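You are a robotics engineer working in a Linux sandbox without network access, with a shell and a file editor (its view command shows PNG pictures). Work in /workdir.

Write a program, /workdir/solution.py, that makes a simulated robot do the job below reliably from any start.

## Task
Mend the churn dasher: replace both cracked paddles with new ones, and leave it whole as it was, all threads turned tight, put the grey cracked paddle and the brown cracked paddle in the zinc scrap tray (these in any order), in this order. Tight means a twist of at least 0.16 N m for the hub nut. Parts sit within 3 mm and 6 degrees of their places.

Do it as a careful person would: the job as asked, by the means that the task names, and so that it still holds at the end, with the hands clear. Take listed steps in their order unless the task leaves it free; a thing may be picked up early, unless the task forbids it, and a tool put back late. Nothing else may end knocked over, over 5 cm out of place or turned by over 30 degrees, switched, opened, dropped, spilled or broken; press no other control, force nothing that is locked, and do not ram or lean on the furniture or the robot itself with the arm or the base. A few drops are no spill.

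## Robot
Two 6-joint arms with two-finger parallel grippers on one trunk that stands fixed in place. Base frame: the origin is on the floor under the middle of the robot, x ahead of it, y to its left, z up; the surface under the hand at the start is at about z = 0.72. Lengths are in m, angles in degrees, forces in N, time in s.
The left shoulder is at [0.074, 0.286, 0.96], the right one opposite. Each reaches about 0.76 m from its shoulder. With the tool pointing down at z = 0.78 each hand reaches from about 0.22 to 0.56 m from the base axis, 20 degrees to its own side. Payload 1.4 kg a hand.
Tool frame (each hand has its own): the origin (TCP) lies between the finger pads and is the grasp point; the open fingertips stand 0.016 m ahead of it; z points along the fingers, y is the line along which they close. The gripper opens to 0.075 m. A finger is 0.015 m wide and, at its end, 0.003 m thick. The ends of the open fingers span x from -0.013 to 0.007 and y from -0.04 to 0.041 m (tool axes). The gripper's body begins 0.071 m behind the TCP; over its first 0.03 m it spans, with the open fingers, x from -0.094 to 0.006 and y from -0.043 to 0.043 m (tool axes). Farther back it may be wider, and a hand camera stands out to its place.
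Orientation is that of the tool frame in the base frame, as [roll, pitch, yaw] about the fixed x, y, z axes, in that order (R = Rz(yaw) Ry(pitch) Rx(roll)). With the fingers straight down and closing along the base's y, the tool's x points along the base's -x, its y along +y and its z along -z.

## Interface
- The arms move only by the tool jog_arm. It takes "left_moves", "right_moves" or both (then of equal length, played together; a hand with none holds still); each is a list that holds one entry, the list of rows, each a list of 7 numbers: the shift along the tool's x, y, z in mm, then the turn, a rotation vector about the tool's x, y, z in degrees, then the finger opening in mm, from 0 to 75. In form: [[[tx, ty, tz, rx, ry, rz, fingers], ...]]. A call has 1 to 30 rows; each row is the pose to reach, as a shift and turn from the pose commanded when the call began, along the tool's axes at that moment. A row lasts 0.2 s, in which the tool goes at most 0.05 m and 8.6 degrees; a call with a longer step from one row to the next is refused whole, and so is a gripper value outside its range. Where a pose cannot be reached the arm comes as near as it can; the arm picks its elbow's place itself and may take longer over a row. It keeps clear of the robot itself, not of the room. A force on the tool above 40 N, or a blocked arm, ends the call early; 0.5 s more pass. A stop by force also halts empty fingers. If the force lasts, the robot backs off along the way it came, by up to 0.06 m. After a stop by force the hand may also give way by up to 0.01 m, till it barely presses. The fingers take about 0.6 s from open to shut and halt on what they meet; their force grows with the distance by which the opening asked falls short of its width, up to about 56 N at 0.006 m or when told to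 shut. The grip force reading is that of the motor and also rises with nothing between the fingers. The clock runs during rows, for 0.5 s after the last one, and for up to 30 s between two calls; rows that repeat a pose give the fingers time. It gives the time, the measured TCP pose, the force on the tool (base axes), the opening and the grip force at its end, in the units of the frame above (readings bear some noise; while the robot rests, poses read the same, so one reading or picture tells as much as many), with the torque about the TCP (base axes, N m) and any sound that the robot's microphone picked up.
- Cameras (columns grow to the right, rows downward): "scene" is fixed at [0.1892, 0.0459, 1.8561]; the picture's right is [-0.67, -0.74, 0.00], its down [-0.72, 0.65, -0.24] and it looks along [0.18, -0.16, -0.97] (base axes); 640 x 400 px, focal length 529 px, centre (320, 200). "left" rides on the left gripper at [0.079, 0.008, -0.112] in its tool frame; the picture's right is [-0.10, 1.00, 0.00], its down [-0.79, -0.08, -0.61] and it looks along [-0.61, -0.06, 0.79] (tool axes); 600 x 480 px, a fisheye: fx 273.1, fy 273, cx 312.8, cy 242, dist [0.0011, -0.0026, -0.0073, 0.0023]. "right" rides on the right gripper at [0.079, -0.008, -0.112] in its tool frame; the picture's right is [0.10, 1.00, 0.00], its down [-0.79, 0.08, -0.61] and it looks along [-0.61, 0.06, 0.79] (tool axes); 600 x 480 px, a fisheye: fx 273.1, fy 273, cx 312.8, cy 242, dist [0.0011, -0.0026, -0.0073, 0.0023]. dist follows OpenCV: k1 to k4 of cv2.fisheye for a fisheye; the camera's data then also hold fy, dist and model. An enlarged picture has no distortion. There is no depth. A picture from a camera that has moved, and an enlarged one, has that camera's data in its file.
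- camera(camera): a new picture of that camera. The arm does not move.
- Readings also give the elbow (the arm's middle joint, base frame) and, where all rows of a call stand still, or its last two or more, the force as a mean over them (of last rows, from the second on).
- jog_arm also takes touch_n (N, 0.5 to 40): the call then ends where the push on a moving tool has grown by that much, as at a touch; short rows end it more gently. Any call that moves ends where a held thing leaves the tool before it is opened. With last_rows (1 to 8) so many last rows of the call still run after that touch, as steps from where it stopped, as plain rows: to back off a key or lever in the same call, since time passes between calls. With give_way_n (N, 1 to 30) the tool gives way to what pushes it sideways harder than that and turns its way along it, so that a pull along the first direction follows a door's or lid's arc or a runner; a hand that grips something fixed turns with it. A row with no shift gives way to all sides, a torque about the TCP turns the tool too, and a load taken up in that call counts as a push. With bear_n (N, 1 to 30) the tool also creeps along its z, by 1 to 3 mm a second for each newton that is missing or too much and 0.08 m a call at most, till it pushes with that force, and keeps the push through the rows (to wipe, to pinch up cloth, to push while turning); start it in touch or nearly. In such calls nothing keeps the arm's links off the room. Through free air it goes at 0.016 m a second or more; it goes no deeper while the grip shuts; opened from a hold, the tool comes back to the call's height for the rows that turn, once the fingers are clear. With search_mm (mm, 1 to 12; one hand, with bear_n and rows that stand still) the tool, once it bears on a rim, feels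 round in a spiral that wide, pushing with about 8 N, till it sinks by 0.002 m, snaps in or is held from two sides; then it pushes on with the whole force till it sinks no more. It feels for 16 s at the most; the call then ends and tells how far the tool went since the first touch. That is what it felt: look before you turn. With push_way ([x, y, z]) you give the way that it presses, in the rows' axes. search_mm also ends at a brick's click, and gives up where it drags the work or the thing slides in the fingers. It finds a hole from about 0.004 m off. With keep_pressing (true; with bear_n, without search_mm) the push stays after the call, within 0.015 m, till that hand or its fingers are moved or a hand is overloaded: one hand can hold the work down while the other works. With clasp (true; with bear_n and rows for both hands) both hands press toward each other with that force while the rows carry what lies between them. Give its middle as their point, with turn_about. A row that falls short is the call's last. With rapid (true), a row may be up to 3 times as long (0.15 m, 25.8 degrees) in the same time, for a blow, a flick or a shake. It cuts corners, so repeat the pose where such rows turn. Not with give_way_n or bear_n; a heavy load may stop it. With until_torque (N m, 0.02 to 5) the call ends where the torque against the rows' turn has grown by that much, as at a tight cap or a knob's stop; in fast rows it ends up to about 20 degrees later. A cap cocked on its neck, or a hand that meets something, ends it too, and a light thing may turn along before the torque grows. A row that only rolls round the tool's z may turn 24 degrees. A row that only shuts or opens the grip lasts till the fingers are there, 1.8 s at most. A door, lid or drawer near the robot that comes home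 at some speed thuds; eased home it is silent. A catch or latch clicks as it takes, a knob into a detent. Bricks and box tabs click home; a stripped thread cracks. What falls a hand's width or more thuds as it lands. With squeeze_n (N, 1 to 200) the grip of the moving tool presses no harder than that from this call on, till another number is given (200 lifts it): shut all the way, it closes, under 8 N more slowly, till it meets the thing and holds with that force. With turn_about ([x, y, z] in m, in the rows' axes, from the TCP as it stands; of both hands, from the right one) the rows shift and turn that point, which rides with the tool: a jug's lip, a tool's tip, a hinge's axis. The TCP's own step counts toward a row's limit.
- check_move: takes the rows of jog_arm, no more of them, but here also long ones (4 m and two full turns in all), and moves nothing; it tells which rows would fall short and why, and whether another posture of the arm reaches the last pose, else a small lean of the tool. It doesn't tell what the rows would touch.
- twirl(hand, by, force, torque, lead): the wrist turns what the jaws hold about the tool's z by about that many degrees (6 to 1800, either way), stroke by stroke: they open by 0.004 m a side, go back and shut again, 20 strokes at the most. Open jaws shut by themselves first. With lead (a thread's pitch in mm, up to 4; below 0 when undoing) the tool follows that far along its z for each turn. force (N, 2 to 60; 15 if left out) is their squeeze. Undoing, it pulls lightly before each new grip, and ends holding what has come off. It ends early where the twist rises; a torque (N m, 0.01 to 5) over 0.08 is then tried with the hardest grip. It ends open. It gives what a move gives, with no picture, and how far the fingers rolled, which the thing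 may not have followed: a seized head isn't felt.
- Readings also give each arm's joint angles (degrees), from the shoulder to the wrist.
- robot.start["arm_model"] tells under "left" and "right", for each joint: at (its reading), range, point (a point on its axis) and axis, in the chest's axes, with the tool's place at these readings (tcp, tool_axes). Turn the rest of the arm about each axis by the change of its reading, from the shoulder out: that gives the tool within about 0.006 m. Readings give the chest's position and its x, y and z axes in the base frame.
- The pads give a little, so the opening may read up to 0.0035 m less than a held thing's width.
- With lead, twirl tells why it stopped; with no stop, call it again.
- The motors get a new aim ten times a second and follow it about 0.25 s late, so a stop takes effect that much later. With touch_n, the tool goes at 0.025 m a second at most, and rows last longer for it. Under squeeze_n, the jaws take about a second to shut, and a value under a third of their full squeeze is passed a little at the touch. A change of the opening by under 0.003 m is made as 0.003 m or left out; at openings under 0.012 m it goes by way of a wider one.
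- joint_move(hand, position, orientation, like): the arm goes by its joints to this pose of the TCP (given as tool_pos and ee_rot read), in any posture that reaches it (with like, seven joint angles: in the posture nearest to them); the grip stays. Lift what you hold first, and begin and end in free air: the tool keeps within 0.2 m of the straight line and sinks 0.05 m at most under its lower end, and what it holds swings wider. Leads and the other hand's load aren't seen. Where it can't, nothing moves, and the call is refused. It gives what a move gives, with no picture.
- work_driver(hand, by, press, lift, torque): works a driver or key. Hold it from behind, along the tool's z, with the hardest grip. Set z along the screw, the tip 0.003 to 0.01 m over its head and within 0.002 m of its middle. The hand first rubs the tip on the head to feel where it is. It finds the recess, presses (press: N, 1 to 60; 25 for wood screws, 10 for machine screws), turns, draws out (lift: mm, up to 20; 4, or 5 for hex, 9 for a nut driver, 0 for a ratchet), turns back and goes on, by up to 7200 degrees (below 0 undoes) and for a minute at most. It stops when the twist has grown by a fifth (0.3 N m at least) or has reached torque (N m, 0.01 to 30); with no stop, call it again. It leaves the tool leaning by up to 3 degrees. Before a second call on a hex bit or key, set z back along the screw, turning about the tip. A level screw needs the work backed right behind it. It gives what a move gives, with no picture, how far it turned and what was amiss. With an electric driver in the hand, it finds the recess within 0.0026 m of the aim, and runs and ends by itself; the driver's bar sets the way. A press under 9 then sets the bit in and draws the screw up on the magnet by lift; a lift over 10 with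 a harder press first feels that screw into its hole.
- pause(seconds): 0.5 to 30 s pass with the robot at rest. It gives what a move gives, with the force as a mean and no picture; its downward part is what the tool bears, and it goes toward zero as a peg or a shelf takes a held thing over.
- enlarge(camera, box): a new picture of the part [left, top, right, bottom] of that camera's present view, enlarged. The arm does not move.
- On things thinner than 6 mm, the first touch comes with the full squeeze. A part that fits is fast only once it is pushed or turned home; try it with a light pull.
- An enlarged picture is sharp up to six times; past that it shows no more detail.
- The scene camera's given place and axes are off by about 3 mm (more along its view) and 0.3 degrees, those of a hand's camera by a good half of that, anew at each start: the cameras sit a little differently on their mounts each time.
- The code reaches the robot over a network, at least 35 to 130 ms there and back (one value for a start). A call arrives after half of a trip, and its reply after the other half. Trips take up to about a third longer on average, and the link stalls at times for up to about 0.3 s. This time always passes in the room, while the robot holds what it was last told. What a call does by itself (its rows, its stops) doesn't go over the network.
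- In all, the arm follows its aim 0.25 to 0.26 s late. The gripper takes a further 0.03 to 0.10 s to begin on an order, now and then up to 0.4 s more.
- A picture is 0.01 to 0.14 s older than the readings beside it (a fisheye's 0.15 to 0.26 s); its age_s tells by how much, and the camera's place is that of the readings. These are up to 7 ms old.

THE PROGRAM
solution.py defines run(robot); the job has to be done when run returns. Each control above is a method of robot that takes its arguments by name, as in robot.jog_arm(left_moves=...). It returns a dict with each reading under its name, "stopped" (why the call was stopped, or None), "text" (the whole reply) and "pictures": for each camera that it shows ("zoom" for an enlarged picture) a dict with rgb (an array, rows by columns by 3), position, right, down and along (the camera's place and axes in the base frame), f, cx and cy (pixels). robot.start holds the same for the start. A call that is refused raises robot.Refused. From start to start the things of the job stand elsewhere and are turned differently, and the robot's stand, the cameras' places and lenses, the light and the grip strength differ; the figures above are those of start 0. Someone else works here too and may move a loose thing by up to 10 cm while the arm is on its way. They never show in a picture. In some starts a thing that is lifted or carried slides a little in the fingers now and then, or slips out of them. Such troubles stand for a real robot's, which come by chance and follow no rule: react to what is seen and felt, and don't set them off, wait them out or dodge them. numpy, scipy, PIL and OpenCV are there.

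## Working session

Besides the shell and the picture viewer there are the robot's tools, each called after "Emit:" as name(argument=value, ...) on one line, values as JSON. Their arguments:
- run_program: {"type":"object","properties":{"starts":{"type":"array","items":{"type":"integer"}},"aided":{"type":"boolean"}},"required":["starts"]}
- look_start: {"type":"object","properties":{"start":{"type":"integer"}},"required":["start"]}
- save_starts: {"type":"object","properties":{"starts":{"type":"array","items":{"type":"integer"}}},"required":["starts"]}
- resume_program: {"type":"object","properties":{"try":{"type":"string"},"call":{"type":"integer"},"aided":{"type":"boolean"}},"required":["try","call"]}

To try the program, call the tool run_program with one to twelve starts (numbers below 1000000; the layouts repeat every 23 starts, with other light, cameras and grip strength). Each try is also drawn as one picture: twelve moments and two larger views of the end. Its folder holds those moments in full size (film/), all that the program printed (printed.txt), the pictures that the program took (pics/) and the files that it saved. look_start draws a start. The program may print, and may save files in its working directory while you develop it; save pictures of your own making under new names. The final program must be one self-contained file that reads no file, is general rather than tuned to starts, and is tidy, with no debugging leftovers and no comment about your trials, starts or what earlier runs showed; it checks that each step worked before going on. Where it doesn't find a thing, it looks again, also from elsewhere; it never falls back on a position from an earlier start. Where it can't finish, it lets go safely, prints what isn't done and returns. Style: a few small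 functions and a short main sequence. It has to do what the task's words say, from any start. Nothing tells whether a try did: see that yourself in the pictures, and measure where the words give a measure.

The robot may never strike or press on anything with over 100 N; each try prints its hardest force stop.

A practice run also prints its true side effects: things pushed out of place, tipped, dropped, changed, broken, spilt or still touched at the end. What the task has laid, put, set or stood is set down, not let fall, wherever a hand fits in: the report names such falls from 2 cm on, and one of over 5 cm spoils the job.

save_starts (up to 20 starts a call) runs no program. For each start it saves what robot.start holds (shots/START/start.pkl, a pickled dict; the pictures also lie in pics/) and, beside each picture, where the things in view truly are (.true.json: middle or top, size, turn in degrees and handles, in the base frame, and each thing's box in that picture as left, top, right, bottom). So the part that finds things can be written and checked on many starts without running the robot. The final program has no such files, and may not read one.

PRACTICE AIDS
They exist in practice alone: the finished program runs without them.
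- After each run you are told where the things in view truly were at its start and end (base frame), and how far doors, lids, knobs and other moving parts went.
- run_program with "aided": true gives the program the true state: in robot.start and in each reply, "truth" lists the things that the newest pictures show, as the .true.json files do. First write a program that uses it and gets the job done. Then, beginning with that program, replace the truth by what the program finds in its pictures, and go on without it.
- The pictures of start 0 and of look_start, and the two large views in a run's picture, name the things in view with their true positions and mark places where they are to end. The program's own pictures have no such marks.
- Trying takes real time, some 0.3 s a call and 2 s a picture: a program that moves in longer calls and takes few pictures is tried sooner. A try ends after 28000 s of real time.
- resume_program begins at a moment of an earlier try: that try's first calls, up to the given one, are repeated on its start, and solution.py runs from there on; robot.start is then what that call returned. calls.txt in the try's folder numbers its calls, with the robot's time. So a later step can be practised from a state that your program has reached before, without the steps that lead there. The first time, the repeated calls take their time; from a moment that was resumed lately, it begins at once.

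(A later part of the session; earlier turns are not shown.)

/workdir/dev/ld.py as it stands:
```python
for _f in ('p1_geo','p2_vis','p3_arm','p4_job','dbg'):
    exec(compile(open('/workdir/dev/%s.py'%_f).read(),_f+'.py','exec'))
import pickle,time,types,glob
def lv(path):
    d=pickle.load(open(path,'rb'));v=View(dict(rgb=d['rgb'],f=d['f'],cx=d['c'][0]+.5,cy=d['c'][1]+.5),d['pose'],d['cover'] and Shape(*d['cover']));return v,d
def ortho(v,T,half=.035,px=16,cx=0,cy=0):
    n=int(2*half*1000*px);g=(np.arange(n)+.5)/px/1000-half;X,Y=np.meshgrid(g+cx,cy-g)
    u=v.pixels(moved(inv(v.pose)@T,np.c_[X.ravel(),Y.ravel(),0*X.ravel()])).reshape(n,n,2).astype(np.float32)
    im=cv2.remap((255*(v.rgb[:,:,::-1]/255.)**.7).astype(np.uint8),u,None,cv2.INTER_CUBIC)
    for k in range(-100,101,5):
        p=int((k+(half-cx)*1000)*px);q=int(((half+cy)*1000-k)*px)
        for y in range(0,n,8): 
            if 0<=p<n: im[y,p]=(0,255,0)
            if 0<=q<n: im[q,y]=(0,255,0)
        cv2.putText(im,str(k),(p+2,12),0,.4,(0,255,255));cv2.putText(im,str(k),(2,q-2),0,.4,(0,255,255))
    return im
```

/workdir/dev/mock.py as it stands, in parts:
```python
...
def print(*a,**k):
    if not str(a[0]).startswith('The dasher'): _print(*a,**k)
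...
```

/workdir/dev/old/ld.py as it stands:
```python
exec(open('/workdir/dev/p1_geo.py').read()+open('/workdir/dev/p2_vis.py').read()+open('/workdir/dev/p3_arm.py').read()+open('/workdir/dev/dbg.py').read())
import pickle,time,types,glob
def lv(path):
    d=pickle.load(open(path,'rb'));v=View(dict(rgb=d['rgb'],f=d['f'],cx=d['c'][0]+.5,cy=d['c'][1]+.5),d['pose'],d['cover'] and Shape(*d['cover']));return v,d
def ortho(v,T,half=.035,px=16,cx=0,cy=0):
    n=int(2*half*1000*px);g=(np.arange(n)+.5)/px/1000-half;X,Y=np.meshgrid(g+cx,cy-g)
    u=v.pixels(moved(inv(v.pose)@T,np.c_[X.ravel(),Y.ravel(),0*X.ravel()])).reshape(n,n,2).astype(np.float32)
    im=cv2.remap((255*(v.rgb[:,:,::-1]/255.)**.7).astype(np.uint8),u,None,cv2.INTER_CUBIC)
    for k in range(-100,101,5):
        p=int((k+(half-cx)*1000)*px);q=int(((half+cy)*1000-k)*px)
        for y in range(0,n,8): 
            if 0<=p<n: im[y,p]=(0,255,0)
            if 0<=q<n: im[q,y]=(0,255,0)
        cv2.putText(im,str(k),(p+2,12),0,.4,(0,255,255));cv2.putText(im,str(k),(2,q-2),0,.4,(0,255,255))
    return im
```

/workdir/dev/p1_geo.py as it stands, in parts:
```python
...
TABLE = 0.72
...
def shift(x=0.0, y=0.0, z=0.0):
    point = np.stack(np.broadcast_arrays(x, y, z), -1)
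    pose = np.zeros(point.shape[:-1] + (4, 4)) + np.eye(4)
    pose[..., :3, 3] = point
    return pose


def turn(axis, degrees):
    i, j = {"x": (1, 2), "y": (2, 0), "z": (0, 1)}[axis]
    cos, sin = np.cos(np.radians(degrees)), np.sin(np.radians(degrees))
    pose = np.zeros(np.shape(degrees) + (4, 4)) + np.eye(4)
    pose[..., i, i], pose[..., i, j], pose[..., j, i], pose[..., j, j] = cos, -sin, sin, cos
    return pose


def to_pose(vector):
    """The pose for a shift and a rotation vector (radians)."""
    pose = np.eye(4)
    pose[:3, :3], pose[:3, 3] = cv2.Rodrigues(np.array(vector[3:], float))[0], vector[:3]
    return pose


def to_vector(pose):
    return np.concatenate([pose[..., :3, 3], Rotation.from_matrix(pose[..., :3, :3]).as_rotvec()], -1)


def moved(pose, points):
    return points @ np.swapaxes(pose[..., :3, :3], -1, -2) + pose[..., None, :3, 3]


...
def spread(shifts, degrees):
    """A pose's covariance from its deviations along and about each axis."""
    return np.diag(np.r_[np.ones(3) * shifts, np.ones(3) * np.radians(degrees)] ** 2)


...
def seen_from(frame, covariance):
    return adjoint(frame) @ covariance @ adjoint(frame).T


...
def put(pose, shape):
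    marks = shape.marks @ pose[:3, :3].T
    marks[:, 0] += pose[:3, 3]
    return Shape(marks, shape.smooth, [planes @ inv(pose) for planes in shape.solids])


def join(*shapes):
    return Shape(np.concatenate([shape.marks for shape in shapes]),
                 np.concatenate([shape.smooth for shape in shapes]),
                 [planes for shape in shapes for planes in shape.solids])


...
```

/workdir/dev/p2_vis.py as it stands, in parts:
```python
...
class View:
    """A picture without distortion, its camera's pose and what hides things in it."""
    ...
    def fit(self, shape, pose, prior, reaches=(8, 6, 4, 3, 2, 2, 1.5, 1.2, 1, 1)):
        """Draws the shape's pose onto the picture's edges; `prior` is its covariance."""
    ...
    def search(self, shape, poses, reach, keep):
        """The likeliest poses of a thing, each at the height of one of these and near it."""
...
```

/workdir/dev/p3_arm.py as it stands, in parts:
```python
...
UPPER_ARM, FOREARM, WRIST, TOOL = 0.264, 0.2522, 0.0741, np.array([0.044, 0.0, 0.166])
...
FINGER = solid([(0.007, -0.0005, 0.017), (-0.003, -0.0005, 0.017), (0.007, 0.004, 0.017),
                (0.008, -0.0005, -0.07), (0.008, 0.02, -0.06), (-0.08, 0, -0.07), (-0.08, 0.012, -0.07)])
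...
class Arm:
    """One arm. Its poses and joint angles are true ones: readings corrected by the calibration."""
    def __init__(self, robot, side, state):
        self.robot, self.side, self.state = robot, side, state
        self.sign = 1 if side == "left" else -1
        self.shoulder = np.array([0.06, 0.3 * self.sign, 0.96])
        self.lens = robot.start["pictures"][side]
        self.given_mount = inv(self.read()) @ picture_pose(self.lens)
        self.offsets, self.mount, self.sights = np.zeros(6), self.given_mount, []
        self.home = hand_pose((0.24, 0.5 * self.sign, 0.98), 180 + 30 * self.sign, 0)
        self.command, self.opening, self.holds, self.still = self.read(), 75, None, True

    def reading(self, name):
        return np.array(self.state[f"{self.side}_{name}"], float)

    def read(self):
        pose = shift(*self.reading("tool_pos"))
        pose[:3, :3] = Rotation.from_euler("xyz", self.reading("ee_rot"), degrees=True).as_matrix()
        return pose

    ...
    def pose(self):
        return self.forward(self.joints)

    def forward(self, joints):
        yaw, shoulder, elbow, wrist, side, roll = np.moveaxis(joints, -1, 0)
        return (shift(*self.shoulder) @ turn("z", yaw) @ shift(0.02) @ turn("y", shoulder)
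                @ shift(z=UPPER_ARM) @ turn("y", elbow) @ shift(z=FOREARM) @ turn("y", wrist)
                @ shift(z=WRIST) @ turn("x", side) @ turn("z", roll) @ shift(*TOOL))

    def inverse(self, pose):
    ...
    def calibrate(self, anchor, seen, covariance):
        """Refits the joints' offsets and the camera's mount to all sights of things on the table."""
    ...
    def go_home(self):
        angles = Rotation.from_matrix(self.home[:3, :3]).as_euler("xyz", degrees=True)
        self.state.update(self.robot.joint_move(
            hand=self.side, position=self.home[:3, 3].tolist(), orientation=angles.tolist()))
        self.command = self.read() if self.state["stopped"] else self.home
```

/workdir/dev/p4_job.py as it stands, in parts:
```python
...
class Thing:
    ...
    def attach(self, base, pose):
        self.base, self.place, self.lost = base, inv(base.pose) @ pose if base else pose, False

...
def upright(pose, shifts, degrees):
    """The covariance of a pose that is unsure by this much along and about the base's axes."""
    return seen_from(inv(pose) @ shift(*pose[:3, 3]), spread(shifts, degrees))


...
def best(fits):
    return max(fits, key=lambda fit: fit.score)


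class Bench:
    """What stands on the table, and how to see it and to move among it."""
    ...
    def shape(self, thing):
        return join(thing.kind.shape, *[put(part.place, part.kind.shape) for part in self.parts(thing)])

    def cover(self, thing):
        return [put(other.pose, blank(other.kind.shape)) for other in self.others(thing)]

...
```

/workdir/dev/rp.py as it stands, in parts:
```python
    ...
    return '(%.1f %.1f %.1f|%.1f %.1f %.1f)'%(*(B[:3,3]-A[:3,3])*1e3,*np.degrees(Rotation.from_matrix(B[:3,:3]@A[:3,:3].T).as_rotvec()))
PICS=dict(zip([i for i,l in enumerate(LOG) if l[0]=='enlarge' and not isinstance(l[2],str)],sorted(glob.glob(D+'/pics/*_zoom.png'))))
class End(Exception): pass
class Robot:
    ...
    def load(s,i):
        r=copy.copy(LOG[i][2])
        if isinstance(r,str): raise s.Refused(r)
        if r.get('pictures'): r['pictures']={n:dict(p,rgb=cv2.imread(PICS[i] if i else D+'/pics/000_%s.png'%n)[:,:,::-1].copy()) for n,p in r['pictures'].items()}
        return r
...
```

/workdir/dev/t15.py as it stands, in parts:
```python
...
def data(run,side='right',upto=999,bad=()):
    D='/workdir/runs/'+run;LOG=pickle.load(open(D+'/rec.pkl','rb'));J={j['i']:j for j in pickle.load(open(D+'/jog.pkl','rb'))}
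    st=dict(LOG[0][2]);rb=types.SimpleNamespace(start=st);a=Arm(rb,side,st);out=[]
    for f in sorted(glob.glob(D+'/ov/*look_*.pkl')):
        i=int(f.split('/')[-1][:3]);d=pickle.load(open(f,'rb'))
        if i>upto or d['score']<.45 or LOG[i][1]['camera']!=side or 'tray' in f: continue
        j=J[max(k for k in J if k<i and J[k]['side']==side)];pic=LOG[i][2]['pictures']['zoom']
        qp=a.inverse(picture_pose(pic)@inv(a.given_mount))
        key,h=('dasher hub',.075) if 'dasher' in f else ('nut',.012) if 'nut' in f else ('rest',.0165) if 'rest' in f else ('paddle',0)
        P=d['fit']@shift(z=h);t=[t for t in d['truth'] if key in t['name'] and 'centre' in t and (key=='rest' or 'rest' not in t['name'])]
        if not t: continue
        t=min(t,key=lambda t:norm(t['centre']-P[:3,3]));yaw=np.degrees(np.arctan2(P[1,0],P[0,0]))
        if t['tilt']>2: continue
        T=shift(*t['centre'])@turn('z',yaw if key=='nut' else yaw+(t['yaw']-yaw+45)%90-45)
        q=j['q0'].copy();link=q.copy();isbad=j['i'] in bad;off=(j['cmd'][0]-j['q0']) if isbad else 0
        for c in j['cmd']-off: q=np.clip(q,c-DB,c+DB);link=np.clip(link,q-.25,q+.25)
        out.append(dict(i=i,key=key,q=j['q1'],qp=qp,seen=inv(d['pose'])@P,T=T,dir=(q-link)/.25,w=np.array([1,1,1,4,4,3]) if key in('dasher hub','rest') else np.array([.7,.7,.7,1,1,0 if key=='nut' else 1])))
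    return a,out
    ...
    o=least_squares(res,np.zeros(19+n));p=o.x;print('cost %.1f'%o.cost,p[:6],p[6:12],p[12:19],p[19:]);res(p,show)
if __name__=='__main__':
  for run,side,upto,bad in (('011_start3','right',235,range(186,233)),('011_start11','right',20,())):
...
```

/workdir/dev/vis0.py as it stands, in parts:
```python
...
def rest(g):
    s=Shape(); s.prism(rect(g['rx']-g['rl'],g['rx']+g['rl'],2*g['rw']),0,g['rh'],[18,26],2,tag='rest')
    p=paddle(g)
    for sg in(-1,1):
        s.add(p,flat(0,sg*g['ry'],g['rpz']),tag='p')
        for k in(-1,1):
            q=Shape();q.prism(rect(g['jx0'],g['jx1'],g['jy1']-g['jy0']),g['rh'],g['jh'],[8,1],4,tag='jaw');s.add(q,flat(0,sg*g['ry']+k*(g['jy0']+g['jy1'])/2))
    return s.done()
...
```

Emit:
run_program(starts=[3,11,6,19], aided=true)

```text
start 3: the program ran to its end; ended at 126 s after 131 calls; force stops 0; side effects: none; picture: runs/012_start3/film.png
truly, at the start (base frame, m): paddle middle [0.539, 0.236, 0.777], turned -23.0 degrees; paddle middle [0.487, -0.262, 0.809], turned -45.0 degrees; paddle middle [0.487, -0.198, 0.809], turned 45.0 degrees; paddle middle [0.516, 0.18, 0.777], turned -23.0 degrees; hub nut middle [0.455, -0.23, 0.866], turned -90.0 degrees; cracked paddle middle [0.423, -0.262, 0.809], turned -135.0 degrees; cracked paddle middle [0.423, -0.198, 0.809], turned 135.0 degrees; scrap tray top [0.315, -0.016, 0.724], turned -143.0 degrees; paddle rest middle [0.527, 0.208, 0.737], turned -113.0 degrees; dasher hub middle [0.455, -0.23, 0.795], turned -90.0 degrees
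truly, at the end (base frame, m): paddle middle [0.539, 0.236, 0.777], turned -23.0 degrees; paddle middle [0.487, -0.262, 0.809], turned -45.0 degrees; paddle middle [0.487, -0.198, 0.809], turned 45.0 degrees; paddle middle [0.516, 0.18, 0.777], turned -23.0 degrees; hub nut middle [0.455, -0.23, 0.866], turned -90.0 degrees; cracked paddle middle [0.423, -0.262, 0.809], turned -135.0 degrees; cracked paddle middle [0.423, -0.198, 0.809], turned 135.0 degrees; scrap tray top [0.315, -0.016, 0.724], turned -143.0 degrees; paddle rest middle [0.527, 0.208, 0.737], turned -113.0 degrees; zinc scrap tray middle [0.315, -0.016, 0.735], turned -143.0 degrees; dasher hub middle [0.455, -0.23, 0.795], turned -90.0 degrees
dasher [ 0.4576 -0.2309] 0.0
scrap tray [ 0.3154 -0.016 ] 37.0
paddle rest [0.5298 0.2083] -22.9
0 dasher [ -9.  -1. 103.  56. -16.  28.] [0.6 0.7 2.2 1.8]
1 dasher [ 3.  3. 94. 60. -9. 47.] [1.3]
2 dasher [ 13.  -8. 108.  45.  -7.  28.] [1.4]
3 dasher [27. 23. 73. 76. 34. 69.] [0.9 2.  2.4 1.1]
4 dasher [19.  9. 94. 61. 13. 79.] [1.6]
5 dasher [-1.  3. 95. 73. -5. 82.] [2.4]
6 dasher [ -7.  11.  88.  83. -17.  94.] [0.8 1.  0.8 1.6]
7 dasher [ -8.  11.  94.  66. -21.  88.] [1.5]
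8 dasher [-16.   6. 101.  58. -28. 101.] [1.2]
9 dasher [  2.  15.  90.  55. -21. 102.] [1.5 2.6 2.3 1. ]
10 dasher [ 7. 29. 54. 91.  4. 44.] [1.3]
11 dasher [31. 38. 53. 88. 11. 25.] [1.6]
12 dasher [  4.  16.  81.  66.  -1. -43.] [0.7 1.1 2.8 1.1]
13 dasher [ 18.  15.  82.  68.  13. -65.] [0.5]
14 dasher [ 20.  25.  76.  85.  24. -82.] [0.9]
15 dasher [  16.   34.   58.   77.    8. -104.] [1.1 1.6 0.6 1.5]
16 dasher [-12.  32.  71.  91. -27. -78.] [2.4]
17 dasher [-24.  42.  69.  72. -40. -67.] [0.8]
18 dasher [-21.  25.  80.  63. -45. -80.] [1.8 2.6 2.  1.8]
19 dasher [  2.  39.  44.  86.  -7. -65.] [1.4]
20 dasher [  42.   11.  104.   61.   34. -103.] [1.4]
21 paddle rest [  37.   59.   40.   63.  -18. -100.] [1.6 2.4 2.1 5.6]
22 paddle rest [ 41.  51.  57.  29. -14. -24.] [5.]
23 paddle rest [ 40.  56.  46.  47.   2. -11.] [2.1]
24 paddle rest [61. 52. 61. 31. 18. -1.] [5.8 1.7 1.2 2.1]
25 paddle rest [60. 62. 36. 53.  4. 12.] [1.7]
26 paddle rest [61. 56. 55. 34. 23. 34.] [3.6]
27 paddle rest [58. 55. 49. 41. 28. 62.] [2.7 7.4 3.1 2. ]
28 paddle rest [66. 72. 27. 50. 40. 49.] [2.1]
29 paddle rest [ 45.  50.  51.  44. -26.  -2.] [4.2]
calls 132 t 126.3

start 11: the program ran to its end; ended at 133 s after 131 calls; force stops 0; side effects: none; picture: runs/012_start11/film.png
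truly, at the start (base frame, m): paddle middle [0.52, 0.263, 0.777], turned 31.0 degrees; paddle middle [0.587, -0.312, 0.809], turned -45.0 degrees; paddle middle [0.587, -0.248, 0.809], turned 45.0 degrees; paddle middle [0.552, 0.212, 0.777], turned 31.0 degrees; hub nut middle [0.555, -0.28, 0.866], turned -90.0 degrees; cracked paddle middle [0.523, -0.312, 0.809], turned -135.0 degrees; cracked paddle middle [0.523, -0.248, 0.809], turned 135.0 degrees; scrap tray top [0.463, -0.068, 0.724], turned 152.0 degrees; paddle rest middle [0.536, 0.237, 0.737], turned -59.0 degrees
truly, at the end (base frame, m): paddle middle [0.52, 0.263, 0.777], turned 31.0 degrees; paddle middle [0.587, -0.312, 0.809], turned -45.0 degrees; paddle middle [0.587, -0.248, 0.809], turned 45.0 degrees; paddle middle [0.552, 0.212, 0.777], turned 31.0 degrees; hub nut middle [0.555, -0.28, 0.866], turned -90.0 degrees; cracked paddle middle [0.523, -0.312, 0.809], turned -135.0 degrees; cracked paddle middle [0.523, -0.248, 0.809], turned 135.0 degrees; scrap tray top [0.463, -0.068, 0.724], turned 152.0 degrees; paddle rest middle [0.536, 0.237, 0.737], turned -59.0 degrees; zinc scrap tray middle [0.463, -0.068, 0.735], turned 152.0 degrees
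dasher [ 0.5549 -0.2743] 0.0
scrap tray [ 0.4626 -0.0633] 152.0
paddle rest [0.536  0.2438] 31.3
0 dasher [-12.  25.  67.  64. -27. -50.] [1.8 1.2 2.6 1.6]
1 dasher [ -2.  40.  45.  77.  -2. -49.] [1.1]
2 dasher [  9.  34.  55.  74.  11. -74.] [2.9]
3 dasher [-22.  53.  33.  82. -45. -81.] [1.8 6.2 1.8 3.2]
4 dasher [-15.   3. 113.  26. -38. -59.] [1.9]
5 dasher [ 11.   6. 138. -19.  -6.  -6.] [5.9]
6 dasher [ 14.   4. 134. -11.   1.   3.] [1.6 0.5 0.7 1.6]
7 dasher [ 10.  11. 123.  22.  24.  61.] [1.8]
8 dasher [ 13.  10. 114.  38.  29.  64.] [0.4]
9 dasher [31. 30. 97. 40. 44. 92.] [1.5 2.9 1.1 2.3]
10 dasher [ 9. 26. 71. 64. 10. 69.] [1.3]
11 dasher [-7. 25. 68. 80. -6. 76.] [1.6]
12 dasher [-12.  34.  62.  77. -22.  84.] [1.  5.4 1.7 1.8]
13 dasher [ -4.  38.  56.  68. -23.  96.] [1.8]
14 dasher [-18.  29.  71.  67. -29.  99.] [3.3]
15 dasher [  4.  43.  46.  83. -13. 101.] [2.6 4.7 2.8 1.4]
16 dasher [17. 25. 70. 79. 33. 75.] [4.]
17 dasher [20. 21. 83. 57. 33. 55.] [2.2]
18 dasher [ -4.  25.  66.  67. -11.  41.] [3.2 1.5 1.7 3.2]
19 dasher [-13.  21.  76.  61. -18.  24.] [1.8]
20 dasher [  3.  12.  87.  47. -12.  20.] [0.8]
21 paddle rest [ 41.  56.  48.  31. -12. -13.] [2.5 1.  1.  1.4]
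22 paddle rest [ 43.  58.  43.  36. -13. -22.] [2.1]
23 paddle rest [43. 66. 27. 56.  3. -9.] [3.2]
24 paddle rest [59. 65. 38. 44. 20.  4.] [9.9 1.7 2.1 1.8]
25 paddle rest [63. 61. 44. 40. 18.  0.] [6.8]
26 paddle rest [58. 64. 36. 39. 33. 18.] [2.2]
27 paddle rest [62. 66. 36. 44. 24. 35.] [3.8 4.8 1.5 3.6]
28 paddle rest [57. 67. 38. 36. 17. 42.] [9.]
29 paddle rest [ 47.  60.  33.  51. -24.  -0.] [2.6]
calls 132 t 132.9

start 6: the program ran to its end; ended at 137 s after 131 calls; force stops 0; side effects: none; picture: runs/012_start6/film.png
truly, at the start (base frame, m): paddle middle [0.575, 0.231, 0.777], turned 8.0 degrees; paddle middle [0.537, -0.312, 0.809], turned -45.0 degrees; paddle middle [0.537, -0.248, 0.809], turned 45.0 degrees; paddle middle [0.583, 0.172, 0.777], turned 8.0 degrees; hub nut middle [0.505, -0.28, 0.866], turned -90.0 degrees; cracked paddle middle [0.473, -0.312, 0.809], turned -135.0 degrees; cracked paddle middle [0.473, -0.248, 0.809], turned 135.0 degrees; scrap tray top [0.45, -0.067, 0.724], turned -108.0 degrees; paddle rest middle [0.578, 0.201, 0.737], turned -82.0 degrees
truly, at the end (base frame, m): paddle middle [0.575, 0.231, 0.777], turned 8.0 degrees; paddle middle [0.537, -0.312, 0.809], turned -45.0 degrees; paddle middle [0.537, -0.248, 0.809], turned 45.0 degrees; paddle middle [0.583, 0.172, 0.777], turned 8.0 degrees; hub nut middle [0.505, -0.28, 0.866], turned -90.0 degrees; cracked paddle middle [0.473, -0.312, 0.809], turned -135.0 degrees; cracked paddle middle [0.473, -0.248, 0.809], turned 135.0 degrees; scrap tray top [0.45, -0.067, 0.724], turned -108.0 degrees; paddle rest middle [0.578, 0.201, 0.737], turned -82.0 degrees; zinc scrap tray middle [0.45, -0.067, 0.735], turned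 -108.0 degrees; dasher hub middle [0.505, -0.28, 0.795], turned -90.0 degrees
dasher [ 0.5008 -0.2815] 0.0
scrap tray [ 0.4467 -0.069 ] 71.6
paddle rest [0.5739 0.199 ] 8.1
0 dasher [-16.  11.  90.  59. -19.  21.] [1.1 2.9 1.9 0.5]
1 dasher [  2.   0. 100.  46. -13.  19.] [3.5]
2 dasher [ -5.  13.  82.  63. -12.  39.] [2.5]
3 dasher [ 9. 15. 87. 60. 10. 70.] [2.7 1.7 1.4 1.1]
4 dasher [-9. 13. 83. 76. -6. 73.] [1.9]
5 dasher [-14.  23.  72.  88. -16.  87.] [1.1]
6 dasher [-15.  23.  79.  72. -22.  81.] [0.7 1.8 3.  1.9]
7 dasher [ -5.  25.  75.  62. -23.  94.] [2.]
8 dasher [  3.  29.  69.  74. -14. 100.] [3.]
9 dasher [-22.  19.  85.  64. -30.  94.] [3.3 1.2 1.  1.7]
10 dasher [-12.   4. 111.  48. -31. 107.] [0.8]
11 dasher [ 10.   0. 135.  21.  24.  61.] [4.1]
12 dasher [ 15.  -1. 126.  38.  29.  65.] [1.9 4.2 2.7 3.5]
13 dasher [18. 26. 69. 71. 32. 58.] [1.3]
14 dasher [  6.   1. 100.  44.   5.  -4.] [1.6]
15 dasher [ -3.  26.  67.  69.  -3. -50.] [1.7 2.9 3.8 2.9]
16 dasher [  9.  21.  74.  68.  11. -74.] [0.9]
17 dasher [ 11.  30.  69.  84.  25. -92.] [1.4]
18 dasher [-27.  59.  37.  89. -40. -72.] [1.7 9.  2.3 3.3]
19 dasher [-25.  40.  56.  75. -45. -85.] [2.]
20 dasher [-20.  -8. 123.  30. -41. -64.] [2.]
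21 paddle rest [53. 59. 49. 37. 16. -2.] [3.7 6.8 3.4 2.8]
22 paddle rest [57. 55. 55. 33. 15. -5.] [4.6]
23 paddle rest [52. 52. 58. 34. 39. 21.] [5.2]
24 paddle rest [57. 59. 49. 35. 20. 30.] [1.3 5.  2.  2.8]
25 paddle rest [54. 59. 40. 44. 25. 58.] [4.]
26 paddle rest [45. 44. 74.  6.  5. 17.] [3.6]
27 paddle rest [ 41.  59.  34.  53. -28.  -6.] [0.7 5.3 7.7 1.5]
28 paddle rest [ 36.  67.  26.  56.  -0. -15.] [2.5]
29 paddle rest [ 32.  56.  41.  41. -32. -50.] [11.9]
calls 132 t 137.0

start 19: the program ran to its end; ended at 137 s after 131 calls; force stops 0; side effects: none; picture: runs/012_start19/film.png
truly, at the start (base frame, m): paddle middle [0.54, 0.298, 0.777], turned -2.0 degrees; paddle middle [0.487, -0.212, 0.809], turned -45.0 degrees; paddle middle [0.487, -0.148, 0.809], turned 45.0 degrees; paddle middle [0.538, 0.238, 0.777], turned -2.0 degrees; hub nut middle [0.455, -0.18, 0.866], turned -90.0 degrees; cracked paddle middle [0.423, -0.212, 0.809], turned -135.0 degrees; cracked paddle middle [0.423, -0.148, 0.809], turned 135.0 degrees; scrap tray top [0.513, 0.08, 0.724], turned 158.0 degrees; paddle rest middle [0.539, 0.268, 0.737], turned -92.0 degrees; dasher hub middle [0.455, -0.18, 0.795], turned -90.0 degrees
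truly, at the end (base frame, m): paddle middle [0.54, 0.298, 0.777], turned -2.0 degrees; paddle middle [0.487, -0.212, 0.809], turned -45.0 degrees; paddle middle [0.487, -0.148, 0.809], turned 45.0 degrees; paddle middle [0.538, 0.238, 0.777], turned -2.0 degrees; hub nut middle [0.455, -0.18, 0.866], turned -90.0 degrees; cracked paddle middle [0.423, -0.212, 0.809], turned -135.0 degrees; cracked paddle middle [0.423, -0.148, 0.809], turned 135.0 degrees; scrap tray top [0.513, 0.08, 0.724], turned 158.0 degrees; zinc scrap tray middle [0.513, 0.08, 0.735], turned 158.0 degrees; paddle rest middle [0.539, 0.268, 0.737], turned -92.0 degrees; dasher hub middle [0.455, -0.18, 0.795], turned -90.0 degrees
dasher [ 0.4547 -0.1818] 0.0
scrap tray [0.5149 0.0776] 158.5
paddle rest [0.5388 0.2655] -2.3
0 dasher [-18.  36.  78.  63. -40. -59.] [0.6 1.2 0.5 0.9]
1 dasher [-15.  20.  88.  54. -43. -71.] [1.3]
2 dasher [ -5.  29.  76.  86. -28. -70.] [0.8]
3 dasher [  8.  39.  44.  85.  -6. -58.] [0.9 2.5 3.  2.2]
4 dasher [ 27.  29.  69.  90.  23. -74.] [1.5]
5 dasher [ 26.  18.  77.  71.  15. -58.] [1.5]
6 dasher [ 12.  17.  80.  66.   2. -36.] [1.6 1.7 2.  0.6]
7 dasher [  1.   0.  99.  52. -21. -37.] [1.1]
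8 dasher [ 49.  18.  94.  68.  34. -95.] [2.]
9 dasher [ 22.  38.  52.  80.   9. -98.] [1.4 5.1 2.1 2.8]
10 dasher [ 23.  -5. 106.  44.  -1.  36.] [1.6]
11 dasher [12.  4. 93. 59. -5. 55.] [1.9]
12 dasher [  1.  -3. 105.  54. -12.  38.] [1.  1.2 1.8 1.2]
13 dasher [-27.  40.  77.  83. -43.  68.] [1.]
14 dasher [  1.   9.  97.  62. -20.  98.] [0.8]
15 dasher [ 9.  3. 96. 73. -3. 91.] [0.5 1.2 1.7 1.6]
16 dasher [  2.   9.  90.  80. -17. 103.] [2.3]
17 dasher [27. 13. 89. 63. 15. 87.] [1.5]
18 dasher [41. 16. 88. 71. 38. 80.] [0.8 2.5 1.  1.4]
19 dasher [37. 18. 80. 90. 33. 99.] [1.2]
20 dasher [34. 29. 63. 83. 34. 76.] [1.]
21 paddle rest [59. 64. 34. 51. 43. 29.] [1.3 6.  4.6 2.8]
22 paddle rest [63. 68. 29. 47. 19.  1.] [4.1]
23 paddle rest [ 42.  61.  39.  35. -11. -11.] [8.3]
24 paddle rest [ 41.  59.  33.  41. -17. -20.] [1.6 6.2 3.8 3.8]
25 paddle rest [ 44.  60.  33.  46. -11.  -7.] [3.4]
26 paddle rest [53. 49. 64. 12. 11. 21.] [6.6]
27 paddle rest [ 43.  68.  28.  70. -20.  82.] [ 1.9 11.7  6.5  2.6]
28 paddle rest [ 40.  59.  37.  40. -27. -44.] [3.8]
29 paddle rest [ 44.  60.  39.  60. -15. -82.] [5.6]
calls 132 t 137.3
```

```bash
cd /workdir/dev; cat > t16.py <<'E'
import sys,pickle,glob,re,types
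exec(open('ld.py').read().replace(",'dbg'",""))
np.set_printoptions(precision=2,suppress=True,linewidth=200)
TR={3:((.455,-.23),(.5273,.208,-23)),11:((.555,-.28),(.536,.2373,31)),6:((.505,-.28),(.5785,.2013,8)),19:((.455,-.18),(.539,.268,-2))}
from scipy.optimize import least_squares
out={}
for st in TR:
    D='/workdir/runs/012_start%d'%st;LOG=pickle.load(open(D+'/rec.pkl','rb'))
    PICS=dict(zip([i for i,l in enumerate(LOG) if l[0]=='enlarge'],sorted(glob.glob(D+'/pics/*_zoom.png'))))
    S0=dict(LOG[0][2]);rb=types.SimpleNamespace(start=S0);B=Bench(rb);a=B.arms[0];state=a.state
    B.hub.attach(None,shift(*TR[st][0],TABLE));B.rest.attach(None,shift(*TR[st][1][:2],TABLE)@turn('z',TR[st][1][2]))
    cmd=a.read();S=[];hist=[];k=0
    for i,(name,kw,r) in enumerate(LOG):
        if name=='joint_move':
            state.update(r)
            if kw['hand']=='right': cmd=a.home
        if name=='jog_arm' and 'right_moves' in kw:
            q0=a.inverse(a.read());state.update(r);P=np.array([cmd]+[cmd@to_pose(np.array(x[:6])*np.repeat([1e-3,np.pi/180],3)) for x in kw['right_moves'][0]]);cmd=P[-1]
            hist.append(dict(cmd=a.inverse(P),q0=q0,q1=a.inverse(a.read()),rapid=kw.get('rapid'),F=a.reading('force')))
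        if name=='pause': state.update(r);hist[-1]['q2']=a.inverse(a.read())
        if name=='enlarge' and LOG[i-1][0]=='pause':
            th=B.hub if k<21 else B.rest;k+=1
            pic=dict(r['pictures']['zoom'],rgb=cv2.imread(PICS[i])[:,:,::-1].copy())
            finger=put(shift(y=.0375),FINGER);fingers=join(finger,put(np.diag([1.0,-1,1,1]),finger))
            v=View(pic,a.pose@a.mount,join(put(a.pose,fingers),*B.cover(th)));sh=B.shape(th);pose=th.pose;mid=shift(*pose[:3,3])
            prior=seen_from(inv(pose)@a.pose,spread(.006,3.5))+upright(pose,.004,(.5,.5,2))
            starts=[pose]+v.search(sh,(shift(z=[[-.008],[0],[.008]])@mid@turn('z',(-5,0,5))@inv(mid)@pose).reshape(-1,4,4),.03,5)
            f=best(v.fit(sh,s,prior) for s in starts);f=v.fit(sh,f.pose,prior,(2,1.5,1.2,1,1))
            S.append(dict(i=i,q=a.inverse(a.read()),seen=inv(v.pose)@f.pose,cov=f.covariance,score=f.score,hist=len(hist),obj=th.pose,rest=th is B.rest,pic=PICS[i]))
            if f.score>.45 and k<5: a.calibrate(th.pose if 0 else globals().setdefault('A%d'%st,th.pose),S[-1]['seen'],f.covariance)
    print(st,np.array([s['score'] for s in S]))
    out[st]=dict(S=S,hist=hist,mount=a.given_mount)
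pickle.dump(out,open('cal.pkl','wb'))
E
time python3 t16.py
```

```text
3 [0.62 0.64 0.62 0.62 0.64 0.63 0.65 0.64 0.63 0.64 0.61 0.67 0.62 0.61 0.63 0.65 0.58 0.53 0.55 0.56 0.68 0.47 0.55 0.43 0.59 0.55 0.4  0.59 0.63 0.51]
11 [0.61 0.66 0.65 0.53 0.57 0.59 0.53 0.52 0.58 0.51 0.59 0.63 0.62 0.57 0.62 0.55 0.54 0.56 0.6  0.6  0.57 0.51 0.51 0.5  0.62 0.66 0.65 0.61 0.59 0.52]
6 [0.6  0.62 0.61 0.62 0.62 0.64 0.64 0.59 0.6  0.64 0.63 0.47 0.5  0.64 0.62 0.64 0.63 0.62 0.54 0.54 0.59 0.6  0.61 0.57 0.68 0.65 0.59 0.6  0.56 0.58]
19 [0.25 0.49 0.54 0.53 0.58 0.57 0.56 0.56 0.66 0.64 0.53 0.58 0.54 0.57 0.6  0.58 0.62 0.58 0.55 0.57 0.57 0.56 0.56 0.48 0.49 0.5  0.58 0.61 0.46 0.4 ]
real	1m35.533s
user	2m55.056s
sys	0m2.258s
```

```bash
cd /workdir/dev; cat > t17.py <<'E'
import sys,pickle,glob,re,types
exec(open('ld.py').read().replace(",'dbg'",""))
np.set_printoptions(precision=2,suppress=True,linewidth=220)
from scipy.optimize import least_squares
C=pickle.load(open('cal.pkl','rb'))
S0=pickle.load(open('/workdir/shots/3/start.pkl','rb'));a=Arm(types.SimpleNamespace(start=S0),'right',dict(S0))
def prep(st):
    c=C[st];side=np.zeros(6);sides=[]
    for h in c['hist']:
        path=np.r_[[h['q0']],h['cmd'][1:]-(h['cmd'][-1]-h['q1']),[h.get('q2',h['q1'])]]
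        for d in np.diff(path,axis=0): side=(side+d/.2).clip(-1,1)
        sides.append(side)
    S=[s for s in c['S'] if s['score']>.42]
    for s in S:
        h=c['hist'][s['hist']-1];s['side']=sides[s['hist']-1];s['lag']=h['cmd'][-1]-s['q'];s['creep']=h['q2']-h['q1']
    return S
def frames(q):
    T=shift(*a.shoulder);F=[]
    for pre,ax,v in zip([shift(),shift(.02),shift(z=UPPER_ARM),shift(z=FOREARM),shift(z=WRIST),shift()],'zyyyxz',q):
        T=T@pre@turn(ax,v);F.append(T)
    return F
def grav(q):
    F=frames(q);m=[(1,1.4,(0,0,.15)),(2,1.0,(0,0,.14)),(3,.45,(0,0,.05)),(4,.4,(0,0,.02)),(5,.8,(0.01,0,.08))];tau=np.zeros(6)
    for j,ax in enumerate('zyyyxz'):
        for k,mm,c in m:
            if k>=j: tau[j]+=np.cross(moved(F[k],np.array([c]))[0]-F[j][:3,3],(0,0,-9.81*mm))@F[j][:3,'xyz'.index(ax)]
    return tau
TERMS=dict(off=(6,[3]*6),mount=(6,[2,2,2,.2,.2,.2]),base=(6,[3,3,3,.5,.5,.5]),back=(6,[.5]*6),lag=(6,[.5]*6),grav=(6,[.3,.3,.3,1,1,1]),gsign=(6,[.5]*6),scale=(6,[1]*6),tool=(6,[8,8,8,3,3,3]),link=(3,[2]*3),sin=(12,[.5]*12),rng=(1,[1]))
def model(P,s,c):
    q=s['q']+P['off']
    if 'back' in P: q=q+P['back']*s['side']
    if 'lag' in P: q=q+P['lag']*s['lag']
    if 'grav' in P: q=q+P['grav']*(s['g']-s['g0'])
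    if 'gsign' in P: q=q+P['gsign']*np.tanh(s['g']/.1)
    if 'scale' in P: q=q+P['scale']*(s['q']-[0,20,80,60,0,0])/100
    if 'sin' in P: q=q+P['sin'][:6]*np.sin(np.radians(s['q']))+P['sin'][6:]*np.cos(np.radians(s['q']))
    T=a.forward(q);u=lambda v:to_pose(np.r_[v[:3]*1e-3,np.radians(v[3:])])
    if 'link' in P:
        F=frames(q);T=shift(*sum(F[k+1][:3,2]*P['link'][k]*1e-3 for k in range(3)))@T
    if 'base' in P: T=shift(*a.shoulder)@u(P['base'])@shift(*-a.shoulder)@T
    if 'tool' in P: T=T@u(P['tool'])
    seen=s['seen']@shift(z=.1 if not s['rest'] else .05)
    if 'rng' in P: seen=shift(*seen[:3,3]*P['rng'][0]/100)@seen
    return to_vector(inv(s['obj']@shift(z=.1 if not s['rest'] else .05))@T@c['mount']@u(P['mount'])@seen)*np.repeat([1e3,57.3],3)
def fit(st,names,show=False,hubonly=False):
    S=prep(st);c=C[st]
    for s in S: s['g']=grav(s['q']);s['g0']=grav(np.array([0,20,80,60,0,0.]))
    sd=np.concatenate([TERMS[n][1] for n in names]+[[.4,.4,.4]]);cut=np.cumsum([TERMS[n][0] for n in names])
    def errs(p):
        parts=np.split(p,cut);P=dict(zip(names,parts));E=np.array([model(P,s,c)-(np.r_[parts[-1][:2],0,0,0,parts[-1][2]] if s['rest'] else 0) for s in S]);return P,E
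    w=np.array([0 if hubonly and s['rest'] else 1 for s in S])[:,None]
    r=least_squares(lambda p:np.r_[(w*errs(p)[1]*[1,1,1,4,4,4]).ravel(),p/sd],np.zeros(len(sd)),loss='soft_l1',f_scale=2);P,E=errs(r.x);R=np.array([s['rest'] for s in S])
    print(st,'+'.join(names[2:]),'hub',np.sqrt((E[~R]**2).mean(0)),'rest',np.sqrt((E[R]**2).mean(0)),'cost %.0f'%r.cost);print('     ',' '.join('%s%s'%(k,v) for k,v in P.items()))
    if show:
        for s,e in zip(S,E): print(s['i'],'%.2f'%s['score'],s['q'].round(0),e.round(1),'lag',s['lag'].round(1),'creep',s['creep'].round(1))
    return P,E,S
if __name__=='__main__':
    for extra in sys.argv[1:]:
        for st in C: fit(st,['off','mount']+[e for e in extra.split('+') if e in TERMS],'show' in extra and st==11,'hubonly' in extra)
        print()
E
export OMP_NUM_THREADS=1 OPENBLAS_NUM_THREADS=1; time python3 t17.py show back lag grav base tool
```

```text
3  hub [2.31 2.8  2.42 0.22 0.31 0.45] rest [2.85 2.51 1.45 0.65 0.69 0.9 ] cost 310
      off[-0.36  2.2  -3.16  3.86 -0.33 -1.47] mount[ 1.91 -1.48  5.54  0.18  0.04 -0.02]
11  hub [4.16 1.53 3.08 0.55 0.51 0.26] rest [2.   2.17 4.07 0.5  0.48 0.17] cost 386
      off[-0.39 -1.26  3.01 -4.95 -2.11 -3.34] mount[ 1.54  2.38 -8.06  0.02 -0.01 -0.07]
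17 0.61 [-11.  25.  69.  61. -26. -48.] [ 2.4 -1.5 -2.3  0.4  0.4 -0. ] lag [-0.2 -0.7  0.2 -0.4  0.2  0.3] creep [0. 0. 0. 0. 0. 0.]
20 0.66 [ -2.  39.  45.  77.  -2. -49.] [6.1 1.1 1.8 0.2 0.5 0.3] lag [ 0.2  0.8 -0.7  0.2  0.4 -0.3] creep [ 0.  -0.1  0.1 -0.1 -0.1  0. ]
23 0.65 [  9.  34.  54.  74.  11. -74.] [ 5.   0.5  1.7 -0.2  0.6  0.3] lag [ 0.1 -1.2  0.7 -0.4  0.3 -0.7] creep [ 0.   0.1 -0.1  0.1 -0.   0. ]
29 0.53 [-23.  51.  37.  81. -45. -82.] [ 6.6 -0.8  0.4  0.5  0.7  0.1] lag [ 0.1  0.5  0.1 -0.5  0.1 -0. ] creep [ 0.   0.2 -0.3  0.2 -0.  -0. ]
32 0.57 [-15.   3. 113.  26. -38. -59.] [-2.3  1.7 -8.1  0.5  0.6  0.4] lag [ 0.2 -1.1  0.8 -0.1  0.4  0.5] creep [ 0.   0.1 -0.1  0.2  0.  -0.1]
35 0.59 [ 11.   7. 139. -19.  -6.  -6.] [-6.9 -2.8 -5.3 -0.2 -0.2  0.6] lag [ 0.1  0.4  0.4 -0.5  0.4  0.4] creep [ 0.1  0.  -0.   0.1  0.1  0. ]
41 0.53 [ 15.   3. 132.  -9.   2.   4.] [-6.1 -3.2 -6.2 -0.5 -0.4 -0.1] lag [ 0.3  0.3 -0.   0.3  0.5  0.5] creep [-0.  -0.  -0.1  0.2 -0.1 -0.1]
44 0.52 [ 10.  11. 123.  22.  24.  61.] [-3.6 -0.1 -2.2 -1.  -0.4 -0.3] lag [-0.2  0.5 -0.7  0.5  0.4  0.5] creep [-0.1 -0.  -0.  -0.   0.1 -0. ]
47 0.58 [ 13.  10. 114.  38.  28.  64.] [-1.1  2.  -3.5 -1.   0.3 -0. ] lag [ 0.3 -0.7 -0.7  0.5  0.7  0.7] creep [ 0.   0.  -0.1  0.2  0.1  0.1]
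53 0.51 [32. 29. 98. 41. 44. 94.] [ 0.9 -2.1  0.2 -0.6  0.3  0.1] lag [-0.1 -0.8  0.7 -0.2  0.7  0.5] creep [ 0. -0. -0.  0.  0.  0.]
56 0.59 [ 9. 27. 70. 65. 10. 70.] [ 3.  -0.1 -0.6 -0.8  0.2  0.1] lag [-0.2  0.5 -0.2  0.2 -0.6 -0.7] creep [-0. -0. -0.  0. -0. -0.]
59 0.63 [-7. 25. 68. 80. -6. 76.] [ 4.4  1.5 -1.  -0.1  0.5  0. ] lag [-0.2 -0.9 -0.6  0.5 -0.7  0.4] creep [-0.   0.  -0.1  0.1 -0.  -0. ]
65 0.62 [-12.  33.  65.  74. -22.  84.] [ 3.8 -0.6  0.1 -0.   0.8  0. ] lag [-0.1 -0.5  0.  -0.3  0.   0.6] creep [-0.1  0.  -0.1  0.1 -0.  -0.1]
68 0.57 [ -4.  38.  56.  68. -23.  96.] [ 4.5  1.2  0.5 -0.   0.8  0.3] lag [ 0.   0.5 -0.4 -0.1 -0.7  0.2] creep [ 0.2  0.1 -0.  -0.2 -0.  -0.1]
71 0.62 [-18.  29.  70.  66. -29.  99.] [ 2.5  0.4 -0.6  0.1  0.8  0.1] lag [-0.3 -1.2  0.9 -0.  -0.8  0.3] creep [ 0.   0.1 -0.1  0.2 -0.  -0.1]
77 0.55 [  5.  43.  49.  80. -13. 102.] [ 7.   1.2  2.2 -0.3  0.6  0.3] lag [ 0.3 -0.8 -0.9  0.1 -0.1  0.5] creep [-0. -0.  0. -0. -0. -0.]
80 0.54 [17. 25. 70. 78. 33. 75.] [ 4.5  2.3 -1.5 -1.2 -0.1  0.5] lag [ 0.2 -1.   0.6  0.4  0.6 -0.6] creep [ 0.  0.  0.  0.  0. -0.]
83 0.56 [21. 21. 83. 57. 33. 55.] [ 1.5  1.8 -2.2 -0.8  0.1  0.2] lag [ 0.2 -1.1  0.4  0.  -0.3 -0.3] creep [-0.  -0.   0.1 -0.1 -0.   0. ]
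89 0.60 [ -4.  24.  66.  67. -12.  41.] [ 1.9  0.1 -1.1 -0.1  0.3  0. ] lag [-0.1  0.8 -0.2  0.1 -0.1  0.4] creep [-0.1  0.1  0.  -0.  -0.   0.1]
92 0.60 [-13.  21.  76.  61. -18.  24.] [ 1.2  1.  -2.   0.1  0.6  0.2] lag [-0.1 -0.8  0.5 -0.3 -0.6 -0.7] creep [-0.   0.1 -0.1  0.1 -0.  -0. ]
95 0.57 [  3.  12.  88.  47. -12.  19.] [-0.5  0.1 -4.5 -0.2  0.4  0.2] lag [ 0.3 -0.5  0.2 -0.3  0.7 -0.4] creep [ 0.1 -0.2  0.4 -0.2  0.   0. ]
101 0.51 [ 40.  57.  47.  32. -13. -13.] [-0.  -3.4  2.5  0.6  0.5 -0.2] lag [-0.1 -0.  -0.5  0.2 -0.4 -0.4] creep [-0.  -0.  -0.   0.1 -0.  -0. ]
104 0.51 [ 43.  58.  43.  36. -13. -22.] [ 0.1 -0.4  2.   0.4  0.6  0.1] lag [ 0.2  0.9 -0.6  0.3  0.5 -0.5] creep [ 0.   0.2 -0.4  0.4 -0.  -0.1]
107 0.50 [42. 66. 27. 56.  3. -9.] [ 4.9 -1.8  3.9  0.3  0.6 -0.2] lag [-0.1  1.  -1.6  1.   0.6  0.5] creep [ 0.   0.1 -0.   0.1  0.  -0. ]
113 0.62 [59. 64. 37. 45. 20.  3.] [0.6 1.1 4.6 0.2 0.5 0.1] lag [ 0.1  1.  -0.9  0.6  0.4 -0.4] creep [ 0.  0. -0. -0.  0.  0.]
116 0.66 [63. 61. 43. 39. 18.  0.] [-0.3 -0.4  5.6  0.5  0.4  0.1] lag [ 0.1 -1.6  1.  -0.4 -0.4 -0.4] creep [ 0.  0.  0. -0.  0.  0.]
119 0.65 [58. 65. 35. 39. 33. 17.] [ 1.1 -0.6  3.3  0.4  0.5 -0.2] lag [-0.2  0.3  0.1 -0.5  0.7  0.6] creep [-0. -0. -0.  0. -0. -0.]
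125 0.61 [63. 66. 37. 42. 24. 36.] [-0.5  1.2  5.3  0.5  0.3  0.3] lag [ 0.1  0.1 -0.4  0.4  0.3  0.6] creep [-0.   0.  -0.   0.1 -0.1 -0.1]
128 0.59 [57. 67. 39. 36. 17. 42.] [ 0.1 -0.7  4.6  0.7  0.5  0. ] lag [-0.1  0.6 -0.4 -0.2 -0.5  0.7] creep [-0.1 -0.   0.  -0.  -0.  -0.1]
131 0.52 [ 47.  59.  34.  50. -24.   0.] [ 3.2 -4.9  3.3  0.7  0.4  0.1] lag [-0.2 -0.6 -1.4  1.  -0.4 -0.5] creep [-0.  0. -0. -0. -0. -0.]
6  hub [0.74 1.57 1.29 0.31 0.63 0.28] rest [1.29 1.89 4.44 1.07 0.5  0.19] cost 246
      off[-0.23  0.43 -0.22 -0.34 -1.36 -5.68] mount[-0.43  2.68 -3.43 -0.07 -0.05 -0.05]
19  hub [1.33 1.8  1.12 0.4  0.32 0.22] rest [2.09 1.73 0.93 0.32 0.36 0.91] cost 158
      off[-0.25  1.   -0.91  1.23  0.33  2.84] mount[ 2.87 -0.21 -4.45  0.15  0.1   0.03]

3 back hub [2.2  2.7  2.33 0.2  0.32 0.38] rest [1.63 1.9  1.36 0.61 0.64 0.72] cost 273
      off[-0.37  2.35 -3.32  3.96 -0.32 -1.51] mount[ 1.97 -1.31  5.35  0.2   0.05 -0.01] back[-0.22 -0.13 -0.03 -0.1  -0.17 -0.12]
11 back hub [4.18 1.4  2.95 0.5  0.48 0.23] rest [1.93 1.59 4.51 0.5  0.52 0.1 ] cost 362
      off[-0.41 -1.41  3.19 -5.04 -2.17 -3.34] mount[ 1.73  2.56 -7.59  0.04 -0.04 -0.09] back[-0.12  0.15 -0.07 -0.11 -0.08  0.02]
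6 back hub [0.8  1.25 1.83 0.3  0.59 0.26] rest [0.65 1.09 3.63 1.04 0.54 0.15] cost 221
      off[-0.25  0.36 -0.13 -0.38 -1.42 -5.74] mount[-0.54  2.53 -2.99 -0.08 -0.08 -0.07] back[-0.14 -0.15 -0.01 -0.   -0.03 -0.07]
19 back hub [1.07 1.39 1.05 0.38 0.28 0.14] rest [1.3  1.6  0.72 0.31 0.35 0.86] cost 126
      off[-0.28  0.99 -0.95  1.27  0.28  2.81] mount[ 2.96 -0.26 -4.1   0.13  0.08  0.01] back[-0.18 -0.06 -0.02 -0.12 -0.   -0.06]

3 lag hub [2.09 2.41 2.37 0.21 0.29 0.38] rest [1.96 1.96 1.2  0.67 0.7  0.73] cost 275
      off[-0.34  2.29 -3.26  3.87 -0.34 -1.47] mount[ 1.97 -1.28  5.34  0.17  0.04 -0.02] lag[-0.63 -0.15 -0.19 -0.3  -0.03 -0.22]
11 lag hub [4.15 1.4  2.87 0.47 0.47 0.24] rest [1.45 1.85 4.27 0.49 0.61 0.13] cost 358
      off[-0.42 -1.51  3.32 -5.1  -2.15 -3.36] mount[ 1.73  2.41 -7.65  0.08 -0.03 -0.08] lag[-0.52  0.06 -0.3  -0.21 -0.22 -0.03]
6 lag hub [0.78 1.34 1.68 0.29 0.59 0.26] rest [0.79 1.11 3.73 1.05 0.51 0.17] cost 218
      off[-0.26  0.25 -0.05 -0.47 -1.43 -5.74] mount[-0.32  2.57 -3.11 -0.07 -0.07 -0.07] lag[-0.52 -0.21 -0.14 -0.   -0.11 -0.04]
19 lag hub [1.2  1.5  1.   0.36 0.3  0.14] rest [1.2  1.23 0.81 0.27 0.35 0.87] cost 125
      off[-0.27  0.93 -0.86  1.19  0.3   2.82] mount[ 2.9  -0.24 -4.34  0.17  0.08  0.01] lag[-0.62 -0.07 -0.07 -0.27 -0.05 -0.07]

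3 grav hub [1.31 2.75 1.91 0.19 0.28 0.45] rest [2.77 2.21 1.17 0.31 0.79 0.9 ] cost 253
      off[-0.36  2.04 -3.08  4.11 -0.29 -1.47] mount[ 2.17 -1.82  6.38  0.09  0.09  0.01] grav[ 0.   -0.01  0.21  0.89 -0.31  0.27]
11 grav hub [2.09 1.61 1.21 0.29 0.72 0.22] rest [1.47 1.82 0.89 0.44 0.92 0.2 ] cost 257
      off[-0.51 -2.73  3.73 -4.57 -2.21 -3.38] mount[ 2.14 -0.27 -4.23  0.14 -0.   -0.07] grav[-0.    0.17 -0.05 -0.43  1.09 -0.09]
6 grav hub [0.64 1.22 0.96 0.27 0.51 0.27] rest [1.32 1.53 1.28 0.69 0.89 0.18] cost 160
      off[-0.23 -0.45  0.36 -0.34 -1.35 -5.65] mount[-0.11  1.6  -0.8   0.01 -0.12 -0.11] grav[ 0.    0.12 -0.13  0.62  0.19 -0.24]
19 grav hub [0.72 1.89 0.66 0.3  0.23 0.21] rest [1.56 1.53 0.85 0.27 0.49 0.91] cost 121
      off[-0.29  0.7  -0.82  1.46  0.26  2.79] mount[ 2.78 -0.96 -2.99  0.1   0.07  0.01] grav[-0.    0.    0.21  0.4   0.19 -0.49]

3 base hub [0.89 0.99 0.34 0.36 0.29 0.45] rest [2.25 1.2  0.61 0.18 0.37 0.91] cost 123
      off[-0.11  0.83  0.65  2.18 -0.62 -1.14] mount[ 2.46  1.91  1.05  0.12  0.08 -0.01] base[11.89  0.04 -1.71 -0.38 -0.92 -0.  ]
11 base hub [0.52 1.18 0.54 0.46 0.31 0.2 ] rest [1.06 1.7  0.62 0.18 0.26 0.18] cost 103
      off[-0.65  1.16 -0.78 -3.43 -2.31 -3.4 ] mount[ 1.45 -1.15 -1.64  0.26  0.   -0.05] base[-17.39  -0.04   0.36  -0.03  -0.74  -0.02]
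6 base hub [0.57 0.98 0.44 0.39 0.45 0.18] rest [1.21 1.61 0.74 0.24 0.31 0.2 ] cost 93
      off[-0.28  1.45 -0.4  -0.46 -1.47 -5.51] mount[-0.97  3.32 -1.95  0.11  0.01  0.01] base[-3.49  1.53 -1.6  -0.38 -1.24 -0.01]
19 base hub [0.85 1.28 0.66 0.43 0.34 0.21] rest [1.76 1.38 0.7  0.21 0.34 0.89] cost 122
      off[0.17 0.48 0.43 0.63 0.1  3.24] mount[ 3.06  0.79 -5.67  0.13  0.05 -0.01] base[ 4.87 -2.71 -0.44 -0.22 -0.39  0.  ]

3 tool hub [2.35 2.72 2.4  0.23 0.3  0.45] rest [2.83 2.54 1.51 0.64 0.69 0.9 ] cost 306
      off[-0.37  2.18 -3.18  3.92 -0.33 -0.67] mount[ 0.08 -0.11  0.33  0.    0.   -0.  ] tool[-1.57  1.54  5.53  0.01  0.19 -0.84]
11 tool hub [4.26 1.56 3.03 0.54 0.51 0.26] rest [2.04 2.24 4.02 0.5  0.48 0.17] cost 380
      off[-0.39 -1.23  3.05 -5.02 -2.12 -1.69] mount[ 0.02  0.12 -0.46 -0.    0.   -0.01] tool[ 3.   -0.08 -7.74  0.07  0.02 -1.68]
6 tool hub [0.74 1.59 1.28 0.31 0.63 0.28] rest [1.3  1.9  4.39 1.07 0.5  0.19] cost 243
      off[-0.23  0.45 -0.21 -0.36 -1.37 -3.01] mount[-0.15  0.16 -0.21 -0.    0.   -0.01] tool[-0.27 -2.42 -4.36  0.07 -0.07 -2.66]
19 tool hub [1.33 1.81 1.13 0.39 0.32 0.23] rest [2.1  1.72 0.93 0.32 0.36 0.91] cost 154
      off[-0.26  1.   -0.89  1.2   0.33  1.61] mount[ 0.24 -0.02 -0.26  0.    0.    0.  ] tool[ 3.19  3.62 -3.12 -0.07  0.16  1.19]

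real	1m10.606s
user	1m10.221s
sys	0m0.124s
```

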